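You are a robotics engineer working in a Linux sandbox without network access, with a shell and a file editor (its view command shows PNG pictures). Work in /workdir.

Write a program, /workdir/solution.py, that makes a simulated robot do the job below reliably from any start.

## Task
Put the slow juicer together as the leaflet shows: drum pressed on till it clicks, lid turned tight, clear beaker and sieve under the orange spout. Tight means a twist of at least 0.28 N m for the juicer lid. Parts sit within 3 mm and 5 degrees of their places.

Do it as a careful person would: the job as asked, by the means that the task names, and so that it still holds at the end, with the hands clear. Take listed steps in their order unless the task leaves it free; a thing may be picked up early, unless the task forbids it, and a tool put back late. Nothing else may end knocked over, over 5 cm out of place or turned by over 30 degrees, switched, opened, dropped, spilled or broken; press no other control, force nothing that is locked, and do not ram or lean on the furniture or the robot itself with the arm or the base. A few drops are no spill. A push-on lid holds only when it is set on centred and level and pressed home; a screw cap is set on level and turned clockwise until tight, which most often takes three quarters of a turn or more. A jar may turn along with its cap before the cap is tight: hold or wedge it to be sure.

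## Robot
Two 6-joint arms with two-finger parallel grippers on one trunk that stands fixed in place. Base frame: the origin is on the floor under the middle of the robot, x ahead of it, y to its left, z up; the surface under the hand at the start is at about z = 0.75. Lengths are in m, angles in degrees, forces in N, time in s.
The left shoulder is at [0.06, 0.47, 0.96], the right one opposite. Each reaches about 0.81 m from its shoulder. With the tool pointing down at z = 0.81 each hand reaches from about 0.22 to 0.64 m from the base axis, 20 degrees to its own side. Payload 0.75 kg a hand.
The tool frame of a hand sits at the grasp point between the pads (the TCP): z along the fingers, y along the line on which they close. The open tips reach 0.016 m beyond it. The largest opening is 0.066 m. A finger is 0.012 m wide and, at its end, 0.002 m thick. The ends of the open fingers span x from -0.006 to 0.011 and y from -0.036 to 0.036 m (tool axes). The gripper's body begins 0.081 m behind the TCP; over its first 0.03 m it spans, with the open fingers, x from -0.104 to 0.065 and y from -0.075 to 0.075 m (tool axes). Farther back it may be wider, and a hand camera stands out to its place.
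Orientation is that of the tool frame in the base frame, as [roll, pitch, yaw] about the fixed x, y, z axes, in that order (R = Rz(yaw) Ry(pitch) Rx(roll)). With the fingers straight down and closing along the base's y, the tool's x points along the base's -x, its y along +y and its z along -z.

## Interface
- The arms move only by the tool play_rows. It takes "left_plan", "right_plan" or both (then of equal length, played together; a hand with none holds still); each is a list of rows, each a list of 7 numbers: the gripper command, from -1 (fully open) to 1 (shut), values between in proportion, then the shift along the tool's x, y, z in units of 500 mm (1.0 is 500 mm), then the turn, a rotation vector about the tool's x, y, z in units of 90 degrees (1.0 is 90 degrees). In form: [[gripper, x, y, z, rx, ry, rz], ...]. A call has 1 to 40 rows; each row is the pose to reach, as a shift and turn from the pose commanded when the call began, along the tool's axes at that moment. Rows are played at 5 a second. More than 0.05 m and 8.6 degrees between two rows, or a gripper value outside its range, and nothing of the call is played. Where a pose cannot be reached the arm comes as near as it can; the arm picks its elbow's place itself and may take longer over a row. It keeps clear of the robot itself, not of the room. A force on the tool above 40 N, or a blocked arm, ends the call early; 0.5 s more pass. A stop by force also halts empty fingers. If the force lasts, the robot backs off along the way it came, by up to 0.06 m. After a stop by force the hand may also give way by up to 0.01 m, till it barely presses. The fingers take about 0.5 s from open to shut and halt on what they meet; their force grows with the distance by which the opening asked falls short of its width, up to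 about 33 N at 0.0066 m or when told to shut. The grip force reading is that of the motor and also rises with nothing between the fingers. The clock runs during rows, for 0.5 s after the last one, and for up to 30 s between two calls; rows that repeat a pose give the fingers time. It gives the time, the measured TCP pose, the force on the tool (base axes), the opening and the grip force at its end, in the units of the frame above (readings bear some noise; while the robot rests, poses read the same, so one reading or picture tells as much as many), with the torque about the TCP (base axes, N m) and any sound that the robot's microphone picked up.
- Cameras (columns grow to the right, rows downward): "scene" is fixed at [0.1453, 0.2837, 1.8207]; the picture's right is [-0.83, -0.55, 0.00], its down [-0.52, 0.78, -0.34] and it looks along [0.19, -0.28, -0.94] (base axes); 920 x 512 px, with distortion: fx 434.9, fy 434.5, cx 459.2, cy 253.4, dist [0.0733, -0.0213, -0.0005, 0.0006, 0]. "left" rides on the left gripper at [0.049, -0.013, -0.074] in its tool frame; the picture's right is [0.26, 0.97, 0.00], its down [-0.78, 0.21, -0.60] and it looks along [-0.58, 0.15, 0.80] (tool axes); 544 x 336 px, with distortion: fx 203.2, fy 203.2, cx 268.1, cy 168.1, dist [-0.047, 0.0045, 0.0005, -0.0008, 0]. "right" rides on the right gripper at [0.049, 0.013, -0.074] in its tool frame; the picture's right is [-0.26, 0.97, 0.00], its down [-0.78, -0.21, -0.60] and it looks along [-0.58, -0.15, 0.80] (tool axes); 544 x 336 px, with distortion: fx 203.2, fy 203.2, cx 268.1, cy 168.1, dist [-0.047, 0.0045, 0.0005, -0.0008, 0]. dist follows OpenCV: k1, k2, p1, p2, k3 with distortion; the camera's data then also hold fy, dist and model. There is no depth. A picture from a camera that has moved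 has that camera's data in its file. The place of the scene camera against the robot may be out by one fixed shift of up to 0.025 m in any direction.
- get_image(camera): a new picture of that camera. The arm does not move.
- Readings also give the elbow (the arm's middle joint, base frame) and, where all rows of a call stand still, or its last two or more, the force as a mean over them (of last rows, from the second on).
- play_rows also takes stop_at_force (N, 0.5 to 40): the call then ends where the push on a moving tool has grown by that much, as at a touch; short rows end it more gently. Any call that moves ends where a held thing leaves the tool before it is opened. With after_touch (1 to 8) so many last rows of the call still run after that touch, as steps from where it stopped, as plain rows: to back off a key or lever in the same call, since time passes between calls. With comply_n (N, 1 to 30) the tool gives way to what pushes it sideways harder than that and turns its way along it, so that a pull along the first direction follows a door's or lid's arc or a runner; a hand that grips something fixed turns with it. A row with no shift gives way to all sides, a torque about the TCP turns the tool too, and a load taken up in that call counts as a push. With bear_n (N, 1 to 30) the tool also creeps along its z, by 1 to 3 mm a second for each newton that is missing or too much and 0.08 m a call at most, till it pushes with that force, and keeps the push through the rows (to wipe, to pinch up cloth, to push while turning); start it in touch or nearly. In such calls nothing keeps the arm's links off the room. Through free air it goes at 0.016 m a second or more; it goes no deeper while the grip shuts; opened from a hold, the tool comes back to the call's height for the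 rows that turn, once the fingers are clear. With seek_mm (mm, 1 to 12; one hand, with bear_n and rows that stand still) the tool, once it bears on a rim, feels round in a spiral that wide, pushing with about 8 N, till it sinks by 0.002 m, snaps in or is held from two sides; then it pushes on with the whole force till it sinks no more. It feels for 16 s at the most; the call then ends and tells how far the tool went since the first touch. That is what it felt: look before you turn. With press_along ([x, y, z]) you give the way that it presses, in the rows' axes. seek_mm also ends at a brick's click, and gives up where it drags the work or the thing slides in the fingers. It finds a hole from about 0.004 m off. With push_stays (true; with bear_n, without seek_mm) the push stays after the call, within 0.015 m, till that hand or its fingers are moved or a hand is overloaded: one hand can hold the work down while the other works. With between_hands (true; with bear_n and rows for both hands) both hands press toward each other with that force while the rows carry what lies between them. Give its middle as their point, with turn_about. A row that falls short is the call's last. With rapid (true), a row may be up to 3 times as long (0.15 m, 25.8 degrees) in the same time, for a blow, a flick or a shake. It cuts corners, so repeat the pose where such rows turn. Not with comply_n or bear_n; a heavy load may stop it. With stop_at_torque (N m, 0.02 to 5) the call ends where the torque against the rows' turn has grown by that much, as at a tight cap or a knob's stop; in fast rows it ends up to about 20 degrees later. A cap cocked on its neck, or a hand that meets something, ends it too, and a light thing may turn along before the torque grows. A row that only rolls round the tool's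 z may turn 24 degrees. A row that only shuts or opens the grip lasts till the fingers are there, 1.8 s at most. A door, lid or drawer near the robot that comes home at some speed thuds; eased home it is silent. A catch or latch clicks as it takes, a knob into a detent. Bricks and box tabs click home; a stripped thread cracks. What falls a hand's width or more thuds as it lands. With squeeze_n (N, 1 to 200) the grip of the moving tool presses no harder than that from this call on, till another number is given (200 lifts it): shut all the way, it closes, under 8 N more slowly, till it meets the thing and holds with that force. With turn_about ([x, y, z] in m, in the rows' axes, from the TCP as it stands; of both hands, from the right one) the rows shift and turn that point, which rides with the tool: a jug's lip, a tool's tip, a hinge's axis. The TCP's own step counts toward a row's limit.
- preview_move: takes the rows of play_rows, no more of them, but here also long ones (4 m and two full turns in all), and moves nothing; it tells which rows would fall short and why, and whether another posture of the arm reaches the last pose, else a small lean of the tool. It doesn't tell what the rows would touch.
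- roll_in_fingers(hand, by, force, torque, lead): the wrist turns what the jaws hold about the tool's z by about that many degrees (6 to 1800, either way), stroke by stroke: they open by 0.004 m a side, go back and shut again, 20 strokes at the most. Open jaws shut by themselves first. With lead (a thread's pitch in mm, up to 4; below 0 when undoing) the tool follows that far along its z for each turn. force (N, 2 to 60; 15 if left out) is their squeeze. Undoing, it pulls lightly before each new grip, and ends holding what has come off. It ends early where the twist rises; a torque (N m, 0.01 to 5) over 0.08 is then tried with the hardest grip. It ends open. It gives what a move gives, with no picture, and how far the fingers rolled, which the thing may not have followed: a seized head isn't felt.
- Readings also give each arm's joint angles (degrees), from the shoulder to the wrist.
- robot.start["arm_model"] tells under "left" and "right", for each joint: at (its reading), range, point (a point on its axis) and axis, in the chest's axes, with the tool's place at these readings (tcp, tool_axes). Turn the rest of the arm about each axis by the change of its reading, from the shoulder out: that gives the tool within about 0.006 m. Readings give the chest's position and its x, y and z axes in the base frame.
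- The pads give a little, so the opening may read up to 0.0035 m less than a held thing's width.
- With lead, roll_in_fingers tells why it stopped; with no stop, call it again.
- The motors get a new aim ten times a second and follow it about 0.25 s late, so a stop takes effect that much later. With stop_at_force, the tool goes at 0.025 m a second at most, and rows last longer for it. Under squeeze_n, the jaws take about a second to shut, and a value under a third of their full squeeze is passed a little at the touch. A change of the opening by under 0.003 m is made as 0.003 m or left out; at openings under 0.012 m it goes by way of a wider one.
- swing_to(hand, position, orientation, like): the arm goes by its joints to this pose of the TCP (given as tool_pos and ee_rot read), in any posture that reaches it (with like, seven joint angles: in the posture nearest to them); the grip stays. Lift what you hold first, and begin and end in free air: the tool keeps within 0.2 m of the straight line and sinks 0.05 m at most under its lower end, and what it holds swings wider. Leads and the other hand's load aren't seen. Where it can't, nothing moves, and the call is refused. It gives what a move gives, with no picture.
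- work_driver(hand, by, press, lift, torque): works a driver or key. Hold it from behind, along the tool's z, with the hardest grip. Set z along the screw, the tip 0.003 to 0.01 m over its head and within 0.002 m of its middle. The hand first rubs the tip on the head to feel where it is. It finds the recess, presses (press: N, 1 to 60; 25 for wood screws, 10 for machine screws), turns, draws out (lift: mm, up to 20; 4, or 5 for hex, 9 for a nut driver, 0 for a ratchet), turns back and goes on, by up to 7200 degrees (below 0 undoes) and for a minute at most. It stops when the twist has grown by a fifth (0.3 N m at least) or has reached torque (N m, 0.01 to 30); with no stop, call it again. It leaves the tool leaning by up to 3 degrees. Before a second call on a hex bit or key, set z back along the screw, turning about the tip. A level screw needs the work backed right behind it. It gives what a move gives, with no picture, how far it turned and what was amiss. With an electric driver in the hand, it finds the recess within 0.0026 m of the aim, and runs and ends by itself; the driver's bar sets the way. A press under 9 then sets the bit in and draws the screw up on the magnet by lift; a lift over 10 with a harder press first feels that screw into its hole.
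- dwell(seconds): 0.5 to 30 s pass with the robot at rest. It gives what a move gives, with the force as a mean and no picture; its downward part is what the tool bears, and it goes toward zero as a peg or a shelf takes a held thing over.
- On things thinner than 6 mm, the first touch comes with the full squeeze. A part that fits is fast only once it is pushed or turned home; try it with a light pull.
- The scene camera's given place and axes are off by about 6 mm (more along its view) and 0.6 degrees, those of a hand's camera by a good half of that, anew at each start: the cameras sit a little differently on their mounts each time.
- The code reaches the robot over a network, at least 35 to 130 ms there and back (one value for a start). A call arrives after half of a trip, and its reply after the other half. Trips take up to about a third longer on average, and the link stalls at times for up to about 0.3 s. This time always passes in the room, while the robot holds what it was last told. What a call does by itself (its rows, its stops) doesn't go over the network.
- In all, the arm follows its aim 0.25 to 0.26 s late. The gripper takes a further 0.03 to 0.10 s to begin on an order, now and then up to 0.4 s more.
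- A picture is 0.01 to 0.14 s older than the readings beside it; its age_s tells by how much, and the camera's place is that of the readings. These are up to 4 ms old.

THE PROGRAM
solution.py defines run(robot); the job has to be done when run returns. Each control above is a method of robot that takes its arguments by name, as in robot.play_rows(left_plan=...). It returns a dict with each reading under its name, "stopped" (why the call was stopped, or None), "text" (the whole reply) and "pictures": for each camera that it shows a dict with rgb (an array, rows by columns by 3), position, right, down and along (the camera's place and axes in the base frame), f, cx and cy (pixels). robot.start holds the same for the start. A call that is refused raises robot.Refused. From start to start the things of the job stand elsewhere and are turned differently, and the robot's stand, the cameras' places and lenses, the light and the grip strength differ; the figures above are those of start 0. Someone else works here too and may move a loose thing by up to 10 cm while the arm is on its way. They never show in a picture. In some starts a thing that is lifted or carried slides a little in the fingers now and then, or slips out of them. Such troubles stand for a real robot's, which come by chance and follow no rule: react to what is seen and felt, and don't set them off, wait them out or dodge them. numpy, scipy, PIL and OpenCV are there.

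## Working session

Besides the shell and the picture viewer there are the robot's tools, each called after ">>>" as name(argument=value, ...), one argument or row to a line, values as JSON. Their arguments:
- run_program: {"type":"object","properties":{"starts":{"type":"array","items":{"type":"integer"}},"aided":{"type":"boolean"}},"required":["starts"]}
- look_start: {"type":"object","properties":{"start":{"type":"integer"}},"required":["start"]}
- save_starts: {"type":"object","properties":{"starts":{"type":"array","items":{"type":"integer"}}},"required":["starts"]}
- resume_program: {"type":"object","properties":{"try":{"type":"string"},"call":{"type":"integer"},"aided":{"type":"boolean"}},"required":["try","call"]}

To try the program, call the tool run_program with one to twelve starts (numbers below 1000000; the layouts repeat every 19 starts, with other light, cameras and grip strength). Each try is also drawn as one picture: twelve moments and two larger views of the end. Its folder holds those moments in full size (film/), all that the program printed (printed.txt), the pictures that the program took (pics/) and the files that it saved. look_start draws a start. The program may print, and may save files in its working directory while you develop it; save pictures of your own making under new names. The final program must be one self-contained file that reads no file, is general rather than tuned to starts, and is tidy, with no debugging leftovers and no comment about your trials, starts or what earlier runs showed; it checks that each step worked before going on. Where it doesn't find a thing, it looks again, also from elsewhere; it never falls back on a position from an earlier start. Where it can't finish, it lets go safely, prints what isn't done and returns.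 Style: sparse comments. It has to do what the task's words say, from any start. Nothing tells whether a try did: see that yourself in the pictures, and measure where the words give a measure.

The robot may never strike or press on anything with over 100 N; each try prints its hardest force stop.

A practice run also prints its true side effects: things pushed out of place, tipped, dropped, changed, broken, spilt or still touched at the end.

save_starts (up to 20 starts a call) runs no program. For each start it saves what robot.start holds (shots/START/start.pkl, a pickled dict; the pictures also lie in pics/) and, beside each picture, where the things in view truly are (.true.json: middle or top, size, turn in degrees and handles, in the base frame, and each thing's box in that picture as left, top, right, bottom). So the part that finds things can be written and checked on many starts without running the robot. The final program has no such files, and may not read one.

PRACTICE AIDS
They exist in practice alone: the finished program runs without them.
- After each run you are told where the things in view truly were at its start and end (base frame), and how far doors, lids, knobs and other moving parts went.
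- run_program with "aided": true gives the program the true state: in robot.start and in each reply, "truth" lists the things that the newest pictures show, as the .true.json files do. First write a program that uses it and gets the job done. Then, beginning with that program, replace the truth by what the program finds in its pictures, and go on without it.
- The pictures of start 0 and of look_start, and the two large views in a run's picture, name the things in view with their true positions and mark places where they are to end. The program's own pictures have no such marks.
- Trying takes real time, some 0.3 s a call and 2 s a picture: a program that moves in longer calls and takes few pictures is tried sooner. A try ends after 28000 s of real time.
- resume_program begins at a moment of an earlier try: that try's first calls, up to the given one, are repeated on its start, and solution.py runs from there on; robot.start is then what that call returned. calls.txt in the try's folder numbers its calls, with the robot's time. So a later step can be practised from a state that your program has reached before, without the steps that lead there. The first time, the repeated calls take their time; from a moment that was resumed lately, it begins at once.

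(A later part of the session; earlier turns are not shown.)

```bash
cd /workdir; cat src/40_belief.py src/50_arm.py
```

```text
# ---------------------------------------------------------------- what is known, and how well

class Frame:
    """A pose T in its parent's axes, whose error is a block of the belief's covariance."""

    def __init__(self, belief, T, sigma, parent=None, shape=None):
        self.T, self.parent, self.shape = T, parent, shape
        self.columns = belief.add(self, sigma)

    def world(self):
        return self.parent.world() @ self.T if self.parent else self.T

    def sway(self, size):
        """The twist of this frame about the origin for each unit of error."""
        J = self.parent.sway(size) if self.parent else np.zeros((6, size))
        J[:, self.columns] += adjoint(self.world())
        return J

    def correct(self, error):
        self.T = self.T @ step(error)


class Belief:
    """A Kalman filter over all frames, fed with the edges in pictures."""
    MODEL_ERROR = spread(.15, .15, .1, .1)

    def __init__(self):
        self.frames, self.P = [], np.zeros((0, 0))
        self.random = np.random.default_rng(0)

    def add(self, frame, sigma):
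        columns = slice(len(self.P), len(self.P) + len(sigma))
        self.P = np.pad(self.P, (0, len(sigma)))
        self.P[columns, columns] = np.diag(np.square(sigma))
        self.frames.append(frame)
        return columns

    def loosen(self, frame, sigma, keep=1.0):
        self.P[frame.columns] *= keep
        self.P[:, frame.columns] *= keep
        self.P[frame.columns, frame.columns] += np.diag(np.square(sigma))

    def put(self, frame, T, sigma, parent=None):
        frame.T, frame.parent = T, parent
        self.loosen(frame, sigma, 0)

    def relative(self, frame, other):
        """The error of a frame against another, in its own axes, for each unit of error."""
        size = len(self.P)
        return adjoint(inv(frame.world())) @ (frame.sway(size) - (other.sway(size) if other else 0))

    def attach(self, frame, parent):
        A = np.eye(len(self.P))
        A[frame.columns] = self.relative(frame, parent)
        self.P = A @ self.P @ A.T
        frame.T, frame.parent = inv(parent.world()) @ frame.world() if parent else frame.world(), parent

    def state(self):
        return self.P.copy(), [f.T for f in self.frames]

    def restore(self, state):
        self.P = state[0].copy()
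        for frame, T in zip(self.frames, state[1]):
            frame.T = T

    def bodies(self):
        return [(f.shape, f.world()) for f in self.frames if f.shape and f.T is not None]

    def fit(self, view, camera, things, least=0.0):
        """Aligns the things' edges with the picture. Gives the share of each thing's edges that was found;
        learns nothing if the first thing's share is under least."""
        before = self.state()
        values, vectors = np.linalg.eigh(self.P)
        root = vectors * np.sqrt(np.maximum(values, 0))
        _, gains, ways = np.linalg.svd(np.vstack([self.relative(t, camera) for t in things]) @ root, full_matrices=False)
        basis = root @ ways[gains > 2e-6].T
        rank = basis.shape[1]
        z = np.zeros(rank + 6 * len(things))
        for stage in range(4):
            view.T, bodies = camera.world(), self.bodies()
            traces = [view.trace(t.shape, t.world(), bodies) for t in things]
            owner = np.concatenate([np.full(len(trace[0]), k) for k, trace in enumerate(traces)])
            _, X, uv, normals, kinds, groups = (np.concatenate(column) for column in zip(*traces))
            if (owner == 0).sum() < 12:
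                found = np.zeros(len(owner))
                break
            levers, D = view.lever(X, normals), np.zeros((len(X), len(z)))
            for k, thing in enumerate(things):
                own = levers[owner == k] @ adjoint(thing.world())
                D[owner == k, :rank] = own @ self.relative(thing, camera) @ basis
                D[owner == k, rank + 6 * k:rank + 6 * k + 6] = own * self.MODEL_ERROR
            width = np.percentile(norm(D, axis=1), 90) / (1, 4, np.inf, np.inf)[stage]
            places, strengths = view.marks(uv, normals, kinds, int(np.clip(3 * width + 3, 3, 60)))
            places += (D[:, :rank] @ z[:rank])[:, None]
            z, found = self.align(D, places, strengths, z, width, (1, .25, 0, 0)[stage])
            member = np.unique(1000 * owner + groups)[:, None] == 1000 * owner + groups
            sums, weight = member @ (D * found[:, None]) * 2, 2 * member @ found + 1 / .25 ** 2
            information = np.eye(len(z)) + 2 * (D.T * found) @ D - (sums.T / weight) @ sums
            seen = nearest(places, strengths, D @ z, 1.0)[0]
            if stage > 1:
                z = np.linalg.solve(information, 2 * D.T @ (found * seen) - (sums.T / weight) @ (2 * member @ (found * seen)))
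            self.restore(before)
            for frame in self.frames:
                if frame.T is not None:
                    frame.correct((basis @ z[:rank])[frame.columns])
        shares = [found[owner == k].sum() / max(20, (owner == k).sum()) for k in range(len(things))]
        if shares[0] > least:
            self.P = self.P - basis @ (np.eye(rank) - np.linalg.inv(information)[:rank, :rank]) @ basis.T
        else:
            self.restore(before)
        view.T = camera.world()
        return shares

    def align(self, D, places, strengths, start, width, scatter):
        """The errors, in standard deviations, that put most edge points on marks; tried from many starts."""
        Z = start[None]
        if scatter and width > .7:
            Z = start + scatter * self.random.normal(size=(1200, len(start))) * self.random.uniform(.3, 1.4, (1200, 1))
            few = self.random.permutation(len(D))[:150]
            scores = nearest(places[few], strengths[few], Z @ D[few].T, max(1.2, width / 4))[1].sum(1)
            Z = np.vstack([start, Z[np.argsort(-scores)[:24]]])
        for blur in np.geomspace(max(1.2, width / 4), .9, 8):
            seen, found = nearest(places, strengths, Z @ D.T, blur)
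            weighted = D.T * found[:, None] / blur ** 2
            Z = np.linalg.solve(np.eye(len(start)) + weighted @ D, weighted @ seen[..., None])[..., 0]
        found = nearest(places, strengths, Z @ D.T, 1.0)[1]
        best = np.argmax(found.sum(1) - (Z ** 2).sum(1) / 2)
        return Z[best], found[best]


def nearest(places, strengths, expected, blur):
    """For each edge point the mark that best fits the expected offset, and how well."""
    fits = strengths * np.exp(-.5 * ((places - expected[..., None]) / blur) ** 2)
    best = fits.argmax(-1)
    return places[np.arange(len(places)), best], np.take_along_axis(fits, best[..., None], -1)[..., 0]


# ---------------------------------------------------------------- arms

UPPER, FORE, PALM = .3058, .3, .1997
CRANK = np.array([0, 11.23, -11.23, 0, 0, 0])
LIMITS = np.array([(-170, 170), (-88, 78), (-5, 160), (-165, 165), (-100, 120), (-165, 165)])
GIVE = np.array([.66, .24, .22, .8, 1.2, 2.3])  # degrees for each N m
OPEN = 66 * MM
PINCH = np.array([3.8, 0, 12]) * MM


class Trouble(Exception):
    """A step that did not work out."""


class Astray(Trouble):
    """The base is not where it was."""


def chain(q):
    """The tool's pose in the shoulder's axes, and each joint's twist."""
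    T, twists = np.eye(4), []
    for angle, axis, length in zip(q, 'zyyzyz', (0, UPPER, FORE, 0, 0, PALM)):
        way = T[:3, 'xyz'.index(axis)]
        twists.append(np.r_[np.cross(T[:3, 3], way), way])
        R = turn(axis, angle)
        T = T @ pose(R[:, 2] * length, R)
    return T, np.array(twists).T


def solve(T, near):
    """The joint angles, nearest to near, that give the tool this pose; None out of reach."""
    wrist = T[:3, 3] - T[:3, 2] * PALM
    span = norm(wrist)
    if not .1 < span < UPPER + FORE - MM:
        return None
    heading, slope = bearing(wrist), np.arccos(wrist[2] / span) / DEG
    upper = slope - np.arccos((UPPER ** 2 + span ** 2 - FORE ** 2) / (2 * UPPER * span)) / DEG
    fore = slope + np.arccos((FORE ** 2 + span ** 2 - UPPER ** 2) / (2 * FORE * span)) / DEG
    M = (turn('z', heading) @ turn('y', fore)).T @ T[:3, :3]
    options = [np.array([heading, upper, fore - upper, bearing(s * M[:2, 2]), s * np.arccos(np.clip(M[2, 2], -1, 1)) / DEG,
                         bearing(s * M[2, :2] * [-1, 1])]) for s in (1, -1)]
    return min(options, key=lambda q: norm(q - near))


def pointing(heading, tilt):
    """Tool axes with the fingers leaning from straight down toward a heading, the camera beneath them."""
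    return turn('z', heading) @ turn('y', 180 - tilt)


class Joints(Frame):
    """The tool as the joint readings q place it; T holds the readings' offsets."""
    q = None

    def world(self):
        return self.parent.world() @ chain(self.q + self.T)[0]

    def sway(self, size):
        J = self.parent.sway(size)
        J[:, self.columns] += adjoint(self.parent.world()) @ chain(self.q + self.T)[1] * DEG
        return J

    def correct(self, error):
        self.T = self.T + error


class Lag:
    """How far the command has to lead each soft joint: a filter on its sag and its friction."""

    def __init__(self):
        self.x = np.array([(0, .3), (-.85, .6), (-.5, .42), (0, .18), (-.1, .22), (0, .3)])
        self.doubt = np.array([(.06, .1), (.3, .2), (.25, .12), (.06, .05), (.12, .05), (.06, .06)])
        self.P = np.array([np.diag(d ** 2) for d in self.doubt])

    @staticmethod
    def terms(q, way):
        upper, fore = np.sin(q[1] * DEG), np.sin((q[1] + q[2]) * DEG)
        load = np.array([1, upper + .6 * fore + .05, .9 * fore + .1, 1, 1, 1])
        return np.c_[load, way * (.3 + .7 * abs(load))]

    def lead(self, q, way):
        return (self.terms(q, way) * self.x).sum(1)

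    def age(self, degrees):
        self.P += np.array([np.diag(d ** 2) for d in self.doubt]) * min(.008 + degrees / 250, .3)

    def learn(self, q, way, error):
        for j, h in enumerate(self.terms(q, way)):
            if way[j]:
                gain = self.P[j] @ h / (h @ self.P[j] @ h + (.1, .15, .22, .25, .25, .25)[j] ** 2)
                self.x[j] += gain * np.clip(error[j], -1.5, 1.5)
                self.P[j] -= np.outer(gain, h @ self.P[j])
        self.x[:, 1] = np.clip(self.x[:, 1], 0, 1.6)


class Arm:
    SLACK = spread(.6, .6, .15, .15)
    REACH = .592

    def __init__(self, robot, belief, name):
        self.robot, self.belief, self.name = robot, belief, name
        self.side = 1 if name == 'left' else -1
        start = robot.start
        self.shoulder = np.add(start['chest position'], start['arm_model'][name]['point'][1]).round(3)
        self.stand = Frame(belief, pose(self.shoulder), spread(3, 2, .6, .6))
        self.joints = Joints(belief, np.zeros(6), (1.5, 1.5, 1.5, 3.5, 3, 3.5), self.stand)
        self.hand = Frame(belief, np.eye(4), self.SLACK, self.joints)
        mount = inv(self.reading(start)) @ View(start['pictures'][name]).told
        self.camera = Frame(belief, mount, spread(2, 4, .22, .22), self.hand)
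        self.fingers = [Frame(belief, np.eye(4), spread(.1, .1, .01, .01), self.hand, FINGERS[s]) for s in (1, -1)]
        self.signs = np.array([-self.side, 1, 1, -self.side, 1, -self.side])
        self.lag, self.opening, self.load, self.snaps = Lag(), OPEN, None, 0
        self.read(start)
        self.command, self.synced = self.joints.q, False

    def reading(self, reply):
        R = Rotation.from_euler('xyz', reply[self.name + '_ee_rot'], degrees=True).as_matrix()
        return pose(reply[self.name + '_tool_pos'], R)

    def read(self, reply):
        rough = np.delete(reply[self.name + '_joint angles'], 2) * self.signs + CRANK
        q = solve(shifted(self.reading(reply), -self.shoulder), rough)
        q = rough if q is None or norm(q - rough) > 4 else q
        keep = 1.0 if self.joints.q is None else np.exp(-norm(q - self.joints.q) / 40)
        self.joints.q, self.hand.T = q, step(keep * gap(np.eye(4), self.hand.T))
        self.belief.loosen(self.hand, self.SLACK * np.sqrt(1 - keep ** 2), keep)
        self.width = reply[self.name + '_width']
        self.snaps += len(re.findall(r'heard:.*(snap|click)', reply['text']))
        self.force = np.array(reply[self.name + '_contact_force'])
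        self.torque = np.array(reply[self.name + '_torque'])
        for finger, side in zip(self.fingers, (1, -1)):
            finger.T = pose((0, side * self.width / 2, 0))

    @property
    def pose(self):
        return self.hand.world()

    def heading(self, point):
        return bearing(point - self.shoulder)

    def angles(self, T, near=None):
        """The readings at which the hand truly has this pose; None where it cannot."""
        near = self.joints.q * [1, 1, 1, .3, 1, .3] if near is None else near
        q = solve(inv(self.stand.world()) @ T @ inv(self.hand.T), near + self.joints.T)
        if q is None:
            return None
        q = q - self.joints.T
        return q if (q > LIMITS[:, 0]).all() and (q < LIMITS[:, 1]).all() else None

    def pose_at(self, q):
        return self.stand.world() @ chain(q + self.joints.T)[0] @ self.hand.T

    def within_reach(self, T):
        """The pose, drawn toward the shoulder as far as that is needed."""
        wrist = T[:3, 3] - T[:3, 2] * PALM - self.shoulder
        flat = np.hypot(*wrist[:2])
        return shifted(T, wrist * [1, 1, 0] * (min(np.sqrt(max(self.REACH ** 2 - wrist[2] ** 2, 0)), flat) / flat - 1))

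    def jump(self, q):
        """Goes to joint readings by an absolute order, after which the command is known again."""
        q = q + self.lag.lead(q, 0)
        T = shifted(chain(q)[0], self.shoulder)
        self.read(self.robot.swing_to(
            hand=self.name, position=T[:3, 3].tolist(), like=np.insert((q - CRANK) * self.signs, 2, 0).tolist(),
            orientation=Rotation.from_matrix(T[:3, :3]).as_euler('xyz', degrees=True).tolist()))
        self.command, self.synced = q, True

    def play(self, commands, **options):
        """Plays joint commands as rows, split where they are too long. False if the call was cut short."""
        path = [self.command]
        for q in commands:
            d = gap(chain(path[-1])[0], chain(q)[0])
            count = int(max(norm(d[:3]) / .036, norm(d[3:]) / DEG / 6, abs(q - path[-1]).max() / 9)) + 1
            path += list(np.linspace(path[-1], q, count + 1)[1:])
        grip = float(np.clip(1 - 2 * self.opening / OPEN, -1, 1))
        for first in range(1, len(path), 40):
            origin, part = chain(self.command)[0], path[first:first + 40]
            rows = [[grip, *(gap(origin, chain(q)[0]) / ([.5] * 3 + [np.pi / 2] * 3)).tolist()] for q in part]
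            reply = self.robot.play_rows(**{self.name + '_plan': rows}, **options)
            self.read(reply)
            self.command = part[-1]
            cut = reply['stopped'] or 'now the measured' in reply['text'] or 'out of reach' in reply['text']
            if cut:
                self.command, self.synced = self.joints.q + self.lag.lead(self.joints.q, 0), False
            if self.load and ('left the tool' in reply['text'] or self.width < self.load.width - 10 * MM):
                self.load.lose()
                self.load = None
                raise Trouble('it slipped out of the fingers')
            if cut:
                return False
        return True

    def follow(self, path, free=True, **options):
        """Goes through joint readings, leading each joint by what sag and friction hold it back."""
        start, end = self.joints.q, path[-1]
        moves = np.diff([start, *path], axis=0)
        ways = np.sign(moves) * (abs(moves) * len(path) > .04)
        commands = [q + self.lag.lead(q, way) for q, way in zip(path, ways)]
        done = self.play(commands + commands[-1:] * 2 + [end + self.lag.lead(end, 0)], **options)
        self.lag.age(norm((end - start)[:3]))
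        if done and free and self.synced:
            self.lag.learn(end, ways[-1], end - self.joints.q)
        return done

    def glide(self, *goals, pace=.012, **options):
        """Moves the hand along straight lines, by pace a row."""
        path, T, q = [], self.pose, self.joints.q
        for goal in goals:
            d = gap(T, goal)
            count = int(max(norm(d[:3]), norm(d[3:]) * .2) / pace) + 1
            for share in np.arange(1, count + 1) / count:
                q = self.angles(T @ step(d * share), q)
                if q is None:
                    raise Trouble(f'the {self.name} arm cannot reach')
                path.append(q)
            T = goal
        return self.follow(path, **options)

    def settle(self, goal, within=.6 * MM, tries=4):
        for _ in range(tries):
            miss = goal[:3, 3] - self.pose[:3, 3]
            if norm(miss * [1, 1, .5]) < within:
                break
            self.glide(goal, pace=.004)

    def push(self, force, q, rows=8, **options):
        """Leads the joints beyond the readings q by as much as makes the hand exert this force."""
        T, twists = chain(q)
        end = q + self.lag.lead(q, 0) + GIVE * (twists.T @ np.r_[force, np.cross(T[:3, 3], force)])
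        return self.play([*np.linspace(self.command, end, rows + 1)[1:], end, end], **options)

    def grip(self, opening, rows=4, **options):
        self.opening = opening
        self.play([self.command] * rows, **options)

    def look(self):
        view = View(self.robot.get_image(camera=self.name)['pictures'][self.name])
        view.T = self.camera.world()
        return view
```

```bash
cd /workdir; cat src/60_room.py src/70_search.py src/75_things.py; cat tools/build.py tools/dbg.py tools/x5.py; ls tools
```

```text
# ---------------------------------------------------------------- keeping clear

def hand_cloud(opening):
    """Points on the fingers and on the gripper's body, in the tool's axes."""
    tip, knee = box((-2, 9), (0, 2), (16,)), np.array([(-13, 4, -24), (-13, 19, -24), (17.5, 4, -24), (17.5, 19, -24)])
    root = box((-32, 28), (8, 28), (-55,))
    blade = np.vstack([np.linspace(tip, knee, 6), np.linspace(knee, root, 4)]).reshape(-1, 3) + [0, opening / MM / 2, 0]
    body = np.vstack([box(np.linspace(-104, 65, 8), np.linspace(-75, 75, 7), (-81,)),
                      box((-104, 65), np.linspace(-75, 75, 5), (-111, -150))])
    return np.vstack([blade, blade * [1, -1, 1], body]) * MM


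def gaps(points, posts):
    """The least distance of the points from each upright post (x, y, radius, top)."""
    aside = norm(points[:, None, :2] - posts[:, :2], axis=2) - posts[:, 2]
    above = points[:, 2:] - posts[:, 3]
    return np.where((aside > 0) & (above > 0), np.hypot(aside, above), np.maximum(aside, above)).min(0)


def crowding(points, posts, margin):
    return (np.maximum(1 - gaps(points, posts) / margin, 0) ** 2).sum()


def strain(q):
    """How awkward a posture is: stretched, folded, or with the wrist near a limit or straight."""
    if q is None:
        return np.inf
    over = np.array([(44 - q[2]) / 14, (q[2] - 138) / 12, (22 - abs(q[4])) / 12, (abs(q[3]) - 85) / 30,
                     (q[4] - 100) / 12, (-15 - q[4]) / 40, (abs(q[5]) - 120) / 25, (-50 - q[1]) / 20])
    return (np.maximum(over, 0) ** 2).sum()


# ---------------------------------------------------------------- finding things anywhere

# Mean and spread of the logarithms of brightness, of red against green and of blue against both; the table is 0.
COLOURS = {'teal': ((-.6, -.3, .11), (.7, .08, .07)), 'orange': ((-.65, .39, -.88), (.5, .12, .22)),
           'green': ((-.95, -.46, -.31), (.5, .15, .14)), 'brown': ((-1, .35, -.45), (.4, .12, .16)),
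           'cream': ((-.5, .04, -.14), (.4, .05, .06)), 'steel': ((-.95, 0, -.04), (.45, .05, .05)),
           'dark': ((-1.35, -.02, -.01), (.42, .08, .08)), 'black': ((-2.4, 0, .02), (.7, .09, .09)),
           'glass': ((-.4, -.09, .03), (.3, .09, .06)), 'ivory': ((-.2, .02, -.08), (.45, .05, .07))}
WAYS = 8


def patch(colour, r, z, at=(0, 0)):
    """Points of a thing that show this colour."""
    a = np.arange(10) * 36 * DEG
    return WAYS + list(COLOURS).index(colour), np.c_[at[0] + r * np.cos(a), at[1] + r * np.sin(a), z + 0 * a] * MM


def grid(low, high, z, pitch=3 * MM):
    return box(np.arange(low[0], high[0], pitch), np.arange(low[1], high[1], pitch), [z])


class Chart:
    """A view, as one layer for each direction of edges and one for each colour; blind where bodies are in the way."""

    def __init__(self, view, bodies=()):
        self.view = view
        gx, gy = (cv2.Sobel(view.image, -1, *order) / 8 for order in ((1, 0), (0, 1)))
        layers, (v, u) = [], np.indices(gx.shape[:2], np.float32)
        way = np.arctan2(2 * (gx * gy).sum(2), (gx * gx - gy * gy).sum(2)) / 2
        rise = np.sqrt((gx * gx + gy * gy).sum(2))
        beside = np.maximum(*(cv2.remap(rise, u + s * np.cos(way), v + s * np.sin(way), cv2.INTER_LINEAR) for s in (1, -1)))
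        power = (rise / (25 + view.image[..., 0]) ** .7) ** 2
        strength = np.where(rise >= beside, power / (power + .13 ** 2), 0)
        for k in range(WAYS):
            layer = (strength * np.cos(way - k * np.pi / WAYS) ** 10).astype(np.float32)
            layers.append(cv2.GaussianBlur(cv2.dilate(layer, np.ones((3, 3))), (0, 0), .6))
        rgb = cv2.GaussianBlur(view.rgb.astype(np.float32), (0, 0), 1) + 8
        low, high = np.percentile(rgb.sum(2), (80, 95))
        white = np.median(rgb[(rgb.sum(2) >= low) & (rgb.sum(2) <= high)], axis=0)
        tints = np.log(rgb / white) @ np.array([[1 / 3, 1, -.5], [1 / 3, -1, -.5], [1 / 3, 0, 1]])
        layers += [np.exp(-(((tints - mean) / sigma) ** 2).sum(2) / 4) for mean, sigma in COLOURS.values()]
        blind, eye = np.zeros(u[::4, ::4].size, bool), view.T[:3, 3]
        far = eye + view.rays(np.c_[u[::4, ::4].ravel(), v[::4, ::4].ravel()])
        for body, place in bodies:
            blind |= body.hides(apply(inv(place), eye), apply(inv(place), far))
        blind = cv2.dilate(blind.reshape(u[::4, ::4].shape).astype(np.uint8), np.ones((3, 3)))
        self.sight = 1 - cv2.resize(blind, u.shape[::-1])
        self.sight[[0, -1]] = self.sight[:, [0, -1]] = 0
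        self.layers = np.array(layers, np.float32) * self.sight

    def read(self, X, layer):
        """For each row of points, the sum of a layer over them and how many of them are in sight."""
        u, v = np.moveaxis(np.clip(self.view.project(X).round(), 0, self.view.size - 1).astype(int), -1, 0)
        return np.array([self.layers[layer, v, u].sum(-1), self.sight[v, u].sum(-1)])


def candidates(charts, thing, places, turns, count=4):
    """The best few (score, pose) of a thing among these places and turns: sifted by colour, ranked by edges too."""
    colours = np.ones((len(turns), len(places)))
    for R, colour in zip(turns, colours):
        for layer, points in thing.patches:
            live = colour > .3
            found, seen = sum(chart.read(places[live, None] + points @ R.T, layer) for chart in charts)
            colour[live] *= ((found + .6) / (seen + 2)) ** (1 / len(thing.patches))
    best = np.argsort(-colours, axis=None)[:8000]
    ways, spots = np.unravel_index(best[colours.flat[best] > .33], colours.shape)
    cells = np.unique(np.c_[ways, places[spots] // .04], axis=0, return_inverse=True)[1].ravel()
    scores = np.zeros(len(spots))
    for cell in np.unique(cells):
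        own, sums = cells == cell, 0
        T = pose(places[spots[own]].mean(0), turns[ways[own][0]])
        for chart in charts:
            _, X, _, normals, _, _ = chart.view.trace(thing.shape, T, [(thing.shape, T)], 6)
            layer = (np.arctan2(normals[:, 1], normals[:, 0]) / np.pi * WAYS).round().astype(int) % WAYS
            sums = sums + chart.read(X + (places[spots[own]] - T[:3, 3])[:, None], layer)
        scores[own] = sums[0] / (sums[1] + 15) * colours[ways[own], spots[own]] ** .5
    result = []
    while len(result) < count and scores.any():
        k = scores.argmax()
        result.append((scores[k], pose(places[spots[k]], turns[ways[k]])))
        scores[norm(places[spots] - places[spots[k]], axis=1) < .025] = 0
    return result


# ---------------------------------------------------------------- the juicer (sizes in mm)

class Thing(Frame):
    """A frame with a shape, patches of colour, and upright posts (x, y, radius, top) that enclose it."""

    def __init__(self, belief, name, shape, patches, posts):
        super().__init__(belief, None, np.zeros(6), None, shape)
        self.name, self.patches, self.bulk = name, patches, np.array(posts, float) * MM
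        self.height = self.bulk[:, 3].max()

    @property
    def place(self):
        return self.world()[:3, 3]

    def posts(self):
        tops = apply(self.world(), self.bulk[:, [0, 1, 3]])
        return np.c_[tops[:, :2], self.bulk[:, 2], tops[:, 2]]

    def cloud(self):
        a = np.arange(12) * 30 * DEG
        return np.array([(x + r * c, y + r * s, z) for x, y, r, top in self.bulk for z in (0, top)
                         for c, s in zip(np.cos(a), np.sin(a))])


class Part(Thing):
    """A part with its seat on its host. It meets the host at entry above the seat, the fit is close from gate on,
    and it comes down to rest; it is let go drop above that. It is held at height hold,
    across its middle or by a wall that lies reach from it. A true sighting shows the share plain of its edges."""

    def __init__(self, belief, name, shape, patches, posts, host, seat, entry, gate, hold, width, plain,
                 reach=0, rest=0, tilts=(20, 45), squeeze=200, keyed=False, drop=-3):
        super().__init__(belief, name, shape, patches, posts)
        self.host, self.seat, self.tilts, self.squeeze = host, np.array(seat) * MM, tilts, squeeze
        self.entry, self.gate, self.rest, self.drop = entry * MM, gate * MM, rest * MM, drop * MM
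        self.hold, self.width, self.reach = hold * MM, width * MM, reach * MM
        self.opening = min(self.width + 20 * MM, OPEN)
        self.plain, self.keyed, self.fitted = plain, keyed, False
        self.own_shape, self.last, self.heading = shape, None, None

    def goal(self, above=0.0):
        return self.host.world() @ pose(self.seat + above * UP)

    def offset(self):
        """How far it is beside its seat, how far above it, and how much it leans."""
        D = inv(self.goal()) @ self.world()
        return norm(D[:2, 3]), D[2, 3], lean(D)

    def sits(self):
        aside, above, leaning = self.offset()
        return aside < 2.4 * MM and abs(above - self.rest / 2) < 2.7 * MM + self.rest / 2 and leaning < 3.5

    def lose(self):
        self.last, self.T, self.shape = self.place, None, self.own_shape

    def grasp(self, T, heading, tilt, side):
        R = pointing(heading, tilt)
        return pose(apply(T, self.hold * UP) + side * self.reach * R[:, 1] - R @ PINCH, R)


def juicer(b):
    """The trays, the base, and the parts in the leaflet's order."""
    trays = [Thing(b, side + ' tray', TRAY, [patch('teal', 97, 6, (0, y)) for y in (45, -45)], [(0, 0, 1, 10)])
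             for side in ('left', 'right')]
    base = Thing(b, 'base', BASE, [patch('ivory', 25, 85), patch('dark', 20, 11, (0, 105)), patch('dark', 20, 11, (0, -105))],
                 [(0, 0, 54, 110), (0, 0, 7, 127), (0, 90, 60, 17), (0, -90, 60, 17)])
    clear = Part(b, 'clear beaker', CLEAR, [patch('glass', 18, 40)], [(0, 0, 30, 64)],
                 base, (0, 94, 12), entry=5, gate=5, hold=44, width=59, plain=.37, drop=1)
    black = Part(b, 'black beaker', BLACK, [patch('black', 18, 50)], [(0, 0, 30, 64)],
                 base, (0, -94, 12), entry=5, gate=5, hold=44, width=58, plain=.52, drop=1)
    sieve = Part(b, 'sieve', SIEVE, [patch('steel', 26, 24)], [(0, 0, 30, 31)],
                 clear, (0, 0, 42), entry=22, gate=10, hold=27.5, width=58, plain=.53, drop=10.5)
    drum = Part(b, 'drum', DRUM, [patch('dark', 6, 10, (0, -62)), patch('orange', 2, 9, (0, 81)), patch('glass', 28, 25)],
                [(0, 0, 43, 50), (0, -55, 16, 20), (0, -72, 16, 20), (0, 55, 9, 17), (0, 77, 9, 17)],
                base, (0, 0, 100), entry=26, gate=10, hold=36, width=2.5, plain=.42, reach=41.8, rest=1, keyed=True)
    seal = Part(b, 'seal', SEAL, [patch('orange', 13.5, 7)], [(0, 0, 17, 10)],
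                drum, (0, 0, 5), entry=36, gate=21, hold=7.5, width=32, plain=.66, tilts=(5, 40), squeeze=2.5, drop=2.5)
    cage = Part(b, 'cage', CAGE, [patch('green', 36, 50)], [(0, 0, 38, 55)],
                drum, (0, 0, 5), entry=45, gate=8, hold=51, width=3, plain=.58, reach=36, drop=2.5)
    strainer = Part(b, 'strainer', STRAINER, [patch('dark', 31, 60)], [(0, 0, 33, 65)],
                    drum, (0, 0, 5), entry=55, gate=10, hold=60.5, width=3.5, plain=.55, reach=31, drop=2.5)
    auger = Part(b, 'auger', AUGER, [patch('brown', 10, 32)], [(0, 0, 22, 45), (0, 0, 8, 68)],
                 drum, (0, 0, 15), entry=55, gate=11, hold=62, width=13.5, plain=.52, tilts=(20, 50))
    lid = Part(b, 'lid', LID, [patch('glass', 30, 25)], [(0, 0, 47, 38), (0, 0, 23, 85)],
               drum, (0, 0, 40), entry=42, gate=10, hold=66, width=46, plain=.41, rest=3, tilts=(35, 55))
    cone = Part(b, 'feed cone', CONE, [patch('cream', 25, 22)], [(0, 0, 31, 34)],
                lid, (0, 0, 72), entry=13, gate=13, hold=30, width=61, plain=.55, tilts=(35, 55), squeeze=9)
    pusher = Part(b, 'pusher', PUSHER, [patch('dark', 9, 40)], [(0, 0, 21, 45), (0, 0, 14, 71)],
                  cone, (0, 0, -23), entry=57, gate=38, hold=60, width=27, plain=.52, tilts=(30, 60))
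    return trays, base, [clear, black, sieve, drum, seal, cage, strainer, auger, lid, cone, pusher]
"""build.py [dbg xN] [RUN:CALL]"""
import glob,sys,base64
src=''.join(open(f).read() for f in sorted(glob.glob('/workdir/src/*.py')))
for extra in sys.argv[1:]:
    if ':' in extra:
        run,call=extra.split(':'); f=glob.glob(f'/workdir/runs/{run}*/state_{call}_*.bin')[0]; print(f)
        src+=f'\nSTATE = ({call}, {base64.b64encode(open(f,"rb").read())!r}, {f.split("_")[-1][:-4]!r})\n'
    else: src+='\n'+open('/workdir/tools/'+extra+'.py').read()
compile(src,'solution.py','exec'); open('/workdir/solution.py','w').write(src); print(len(src.split('\n')),'lines')


# ================================================================ development hooks
import pickle, time, traceback, base64, zlib
np.set_printoptions(precision=3, suppress=True, linewidth=200)
NAMES = {'slow juicer base': 'base', 'green wiper cage': 'cage', 'clear juice beaker': 'clear beaker', 'froth sieve': 'sieve', 'orange seal': 'seal', 'cone strainer': 'strainer', 'black pulp beaker': 'black beaker', 'brown auger': 'auger', 'cream feed cone': 'feed cone', 'black pusher': 'pusher', 'juicing drum': 'drum', 'juicer lid': 'lid', 'left juicer tray': 'left tray', 'right juicer tray': 'right tray'}
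KEYS = ('time_s', 'left_', 'right_', 'left j', 'right j', 'chest')
TAP = None
class Tap:
    """records every call"""
    def __init__(s, robot):
        global TAP; TAP = s
        s.robot, s.start, s.Refused, s.calls, s.truth, s.first, s.log, s.fresh = robot, robot.start, robot.Refused, [], {}, 0, [], set()
        s.note(robot.start)
    @property
    def n(s): return s.first + len(s.calls)
    def note(s, r):
        if r.get('truth'): s.fresh = set()
        for t in r.get('truth') or []:
            if t['name'] in NAMES: s.truth[NAMES[t['name']]] = t; s.fresh.add(NAMES[t['name']])
    def __getattr__(s, name):
        def call(**kw):
            r = getattr(s.robot, name)(**kw); s.note(r)
            s.calls.append((name, kw, {k: v for k, v in r.items() if k != 'pictures' and k != 'text'}, {c: {k: v for k, v in p.items() if k != 'rgb'} for c, p in (r.get('pictures') or {}).items()}))
            if name != 'get_image':
                odd = [l for l in r['text'].split('\n') if l and not l.startswith(KEYS) and not l.startswith(('truth', 'stops so far'))]
                if odd or r['stopped']: print('   call', s.n, 'says', r['stopped'], '|', ' '.join(odd)[:400])
            return r
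        return call
    def tp(s, name):
        t = s.truth[name]
        return pose([*t['centre'][:2], t['foot_top_z'][0]], turn('z', t['yaw'] + 90))
    def tell(s, name):
        t = s.truth.get(name)
        return t and (t['centre'], t['foot_top_z'], t['yaw'], t['tilt'])
    def dump(s):
        start = {k: v for k, v in s.start.items() if k != 'pictures'}
        pickle.dump((start, s.first, s.calls, s.log), open('tape.pkl', 'wb'))
def mm(v): return (np.asarray(v) * 1000).round(1).tolist()
def frozen(job):
    keep = job.robot
    job.robot = None
    for a in job.arms: a.robot = None
    class P(pickle.Pickler):
        def persistent_id(s, o):
            if isinstance(o, Shape) and (o in FINGERS.values() or any(v is o for v in globals().values())): return next((k for k, v in globals().items() if v is o), None) or ('F1' if o is FINGERS[1] else 'F-1')
            if isinstance(o, type) and globals().get(o.__name__) is o and o.__module__ == Job.__module__: return 'class ' + o.__name__
    import io
    f = io.BytesIO(); P(f).dump(job)
    job.robot = keep
    for a in job.arms: a.robot = keep
    return zlib.compress(f.getvalue())
def thawed(data, robot):
    import io
    class U(pickle.Unpickler):
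        def persistent_load(s, k): return FINGERS[int(k[1:])] if k in ('F1', 'F-1') else globals()[k.replace('class ', '')]
    job = U(io.BytesIO(zlib.decompress(data))).load(); job.robot = robot
    for a in job.arms: a.robot = robot
    t, b, p = juicer(Belief())
    for old, new in zip(job.things, [*t, b, *p]):
        for k, v in vars(new).items():
            if not hasattr(old, k) or k not in ('T', 'parent', 'columns', 'fitted', 'last', 'heading', 'host', 'shape', 'bearer'): setattr(old, k, v)
    return job
def checkpoint(job, tag):
    open(f'state_{TAP.n}_{tag.replace(" ", "_")}.bin', 'wb').write(frozen(job)); print(f'== [{TAP.n}] {tag}  cpu {time.process_time():.0f}')
import builtins
LOG = []
def print(*a, **k):
    LOG.append(f'[{TAP.n}] ' + ' '.join(map(str, a)))
_fit = Belief.fit
def fit(self, view, camera, things, least=0.0):
    before = [inv(camera.world()) @ t.world() for t in things]
    out = _fit(self, view, camera, things, least)
    names = [getattr(t, 'name', 'finger') for t in things]
    TAP.log.append(('fit', getattr(view, 'n', None), names, out, camera.world(), [(getattr(f, 'name', None) or ('F1' if f.shape is FINGERS[1] else 'F-1'), f.world()) for f in self.frames if f.shape and f.T is not None]))
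    if names[0] != 'finger': print('   fit', '; '.join(f'{n[:6]} {s:.2f} d{norm((inv(camera.world()) @ t.world())[:3, 3] - B[:3, 3]) * 1000:.1f}' for n, s, t, B in zip(names, out, things, before) if s > 0 or n == names[0]))
    return out
Belief.fit = fit
_look = Arm.look
def look(self):
    v = _look(self); v.n = TAP.n; TAP.log.append(('look', v.n, self.name, self.joints.q, self.width, {k: TAP.truth[k] for k in TAP.fresh})); return v
Arm.look = look
_follow = Arm.follow
def follow(self, path, free=True, **o):
    q0 = self.joints.q; x = self.lag.x.copy(); r = _follow(self, path, free, **o)
    miss = chain(self.joints.q)[0][:3, 3] - chain(path[-1])[0][:3, 3]
    TAP.log.append(('move', TAP.n, self.name, q0, np.array(path), self.joints.q, x, free, self.force, self.load and self.load.name))
    p = self.load; off = ' off ' + str(mm(gap(p.goal(), p.world())[:3])) if p and p.offset()[0] < .01 else ''
    print('     move', self.name[0], len(path), 'by', mm(chain(path[-1])[0][:3, 3] - chain(q0)[0][:3, 3]), 'miss', mm(miss), 'F', self.force.tolist(), 'w', mm(self.width), off)
    return r
Arm.follow = follow
_play = Arm.play
def play(self, commands, **o):
    r = _play(self, commands, **o)
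    if sys._getframe(1).f_code.co_name in ('push', 'stroke', 'pull'): print('     play', self.name[0], sys._getframe(1).f_code.co_name, mm(self.pose[:3, 3]), 'F', self.force.tolist(), 'T', self.torque.tolist(), 'w', mm(self.width))
    return r
Arm.play = play
def rel(job, part):
    t = TAP
    if part.T is None: return part.name + ' unknown'
    s = f'{part.name} belief {mm(gap(part.goal(), part.world())[:3])} {part.offset()[2]:.1f}'
    if part.name in t.fresh and 'base' in t.truth:
        seat = sum(p.seat for p in [part] + [h for h in (part.host, getattr(part.host, 'host', 0), getattr(getattr(part.host, 'host', 0), 'host', 0)) if isinstance(h, Part)])
        s += f" true {mm(apply(inv(t.tp('base')), t.tp(part.name)[:3, 3]) - seat)} {t.truth[part.name]['tilt']} yaw {t.truth[part.name]['yaw'] - t.truth['base']['yaw']}"
    return s
def wrap(name, after=None, before=None):
    f = getattr(Job, name)
    def g(job, *a, **k):
        if before: before(job, *a)
        r = f(job, *a, **k)
        if after: after(job, r, *a)
        return r
    setattr(Job, name, g)
wrap('choose', lambda job, r, arm, part: print('  choose', part.name, arm.name, np.round(r, 1).tolist()))
wrap('seated', lambda job, r, arm, part, *a: print('  SEATED' if r else '  NOT SEATED', rel(job, part)))
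wrap('lower', lambda job, r, arm, part: print('  lowered', rel(job, part)))
wrap('watch', lambda job, r, arm, *o: o and print('    watch', rel(job, arm.load)))
wrap('close', lambda job, r, arm, part: print('  held', mm(arm.width)))
wrap('survey', lambda job, r, *a: print('  survey: missing', [p.name for p in job.missing()]))
wrap('view_base', lambda job, r, *a: print('  base at', job.base.place, round(bearing(job.base.world()[:3, 0]), 1), TAP.tell('base')))
wrap('seek', lambda job, r, part: print('  SOUGHT', part.name, mm(part.place), round(lean(part.world())), 'true', TAP.tell(part.name)))
wrap('recover', lambda job, r, t: print('  recovered'))
CASES = []
_see = Job.see
def see(job, arm, things, *a, **k):
    CASES.append(dict(n=TAP.n + 1, who=sys._getframe(1).f_code.co_name, arm=arm.name, things=[t.name for t in things], args=a, job=frozen(job)))
    r = _see(job, arm, things, *a, **k); CASES[-1]['truth'] = {k: TAP.truth[k] for k in TAP.fresh}
    return r
Job.see = see
wrap('mount', None, lambda job, part: checkpoint(job, 'before ' + part.name))
wrap('bring_base', None, lambda job: checkpoint(job, 'found'))
import sys
STATE = None
_run = run
def resume(job, tag):
    if tag == 'found': job.bring_base()
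    for part in job.parts:
        if not part.fitted: job.mount(part)
    job.withdraw()
def run(robot):
    tap = Tap(robot)
    try:
        if STATE: tap.first = STATE[0]; resume(thawed(base64.b64decode(STATE[1]), tap), STATE[2])
        else: _run(tap)
    except Exception: print('CRASH', traceback.format_exc())
    tap.dump(); pickle.dump(CASES, open('cases.pkl', 'wb')); open('log.txt', 'w').write('\n'.join(LOG) + '\n')
    builtins.print('\n'.join(l[:200] for l in LOG if not l.split('] ', 1)[1].startswith((' ', '=='))))

def mount(job, part):
    arm = job.fetch(part, 0)
    job.travel(arm, arm.within_reach(drawn_back(job.over_seat(arm, part.entry + .012), .02)))
    job.watch(arm, *job.assembly())
    seat, h0 = part.seat.copy(), part.heading
    for k in range(16):
        part.seat = seat + turn('z', 45 * (k // 2))[:, 0] * 1.5 * MM
        job.descend(arm, part.gate + 5 * MM); job.watch(arm, *job.assembly())
        arm.settle(job.over_seat(arm, part.gate + 4 * MM), .7 * MM, 4)
        ok = job.descend(arm, -3 * MM); res = [ok]
        for j in range(2):
            if ok: break
            if k % 2: job.wiggle(arm)
            else:
                job.watch(arm, *job.assembly()); D = inv(part.goal()) @ part.world(); low = D[:3, 2] * [1, 1, 0]
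                res.append(round(part.offset()[2], 1))
                if part.offset()[2] > 1.5:
                    arm.glide(shifted(job.over_seat(arm, part.offset()[1] - 2 * MM), part.goal()[:3, :3] @ low / norm(low) * 2.5 * MM), pace=.003, free=False)
                else: job.wiggle(arm)
            ok = job.descend(arm, -3 * MM); res.append(ok)
        job.watch(arm, *job.assembly())
        print('TRIAL', k, res, rel(job, part).split('belief')[-1], 'tilt', round(np.arccos(-arm.pose[2,2]) / DEG), round(arm.joints.q[2]))
    raise SystemError
Job.mount = mount
b1.pkl
b1.py
b2.py
b3.py
base.py
build.py
bundle.py
cal0.py
cases.py
catches.py
core.py
dbg.py
dev.py
e1.py
e2.py
e3.py
e4.py
e5.py
e6.py
fing.npy
fing.py
fing2.npy
fing2.py
fing3.py
grips.py
k1.py
k2.py
k3.py
k4.py
models.txt
mont.py
mounts.npy
mounts2.npy
oval.py
plot.py
pm.py
r1.py
replay.py
s1.py
s2.py
s3.py
seatstats.py
solution_v021.py
sub.py
t1.py
tape.py
twists.py
vis.py
x1.py
x2.py
x3.py
x4.py
x5.py
x6.py
x7.py
x8.py
zoom.py
```

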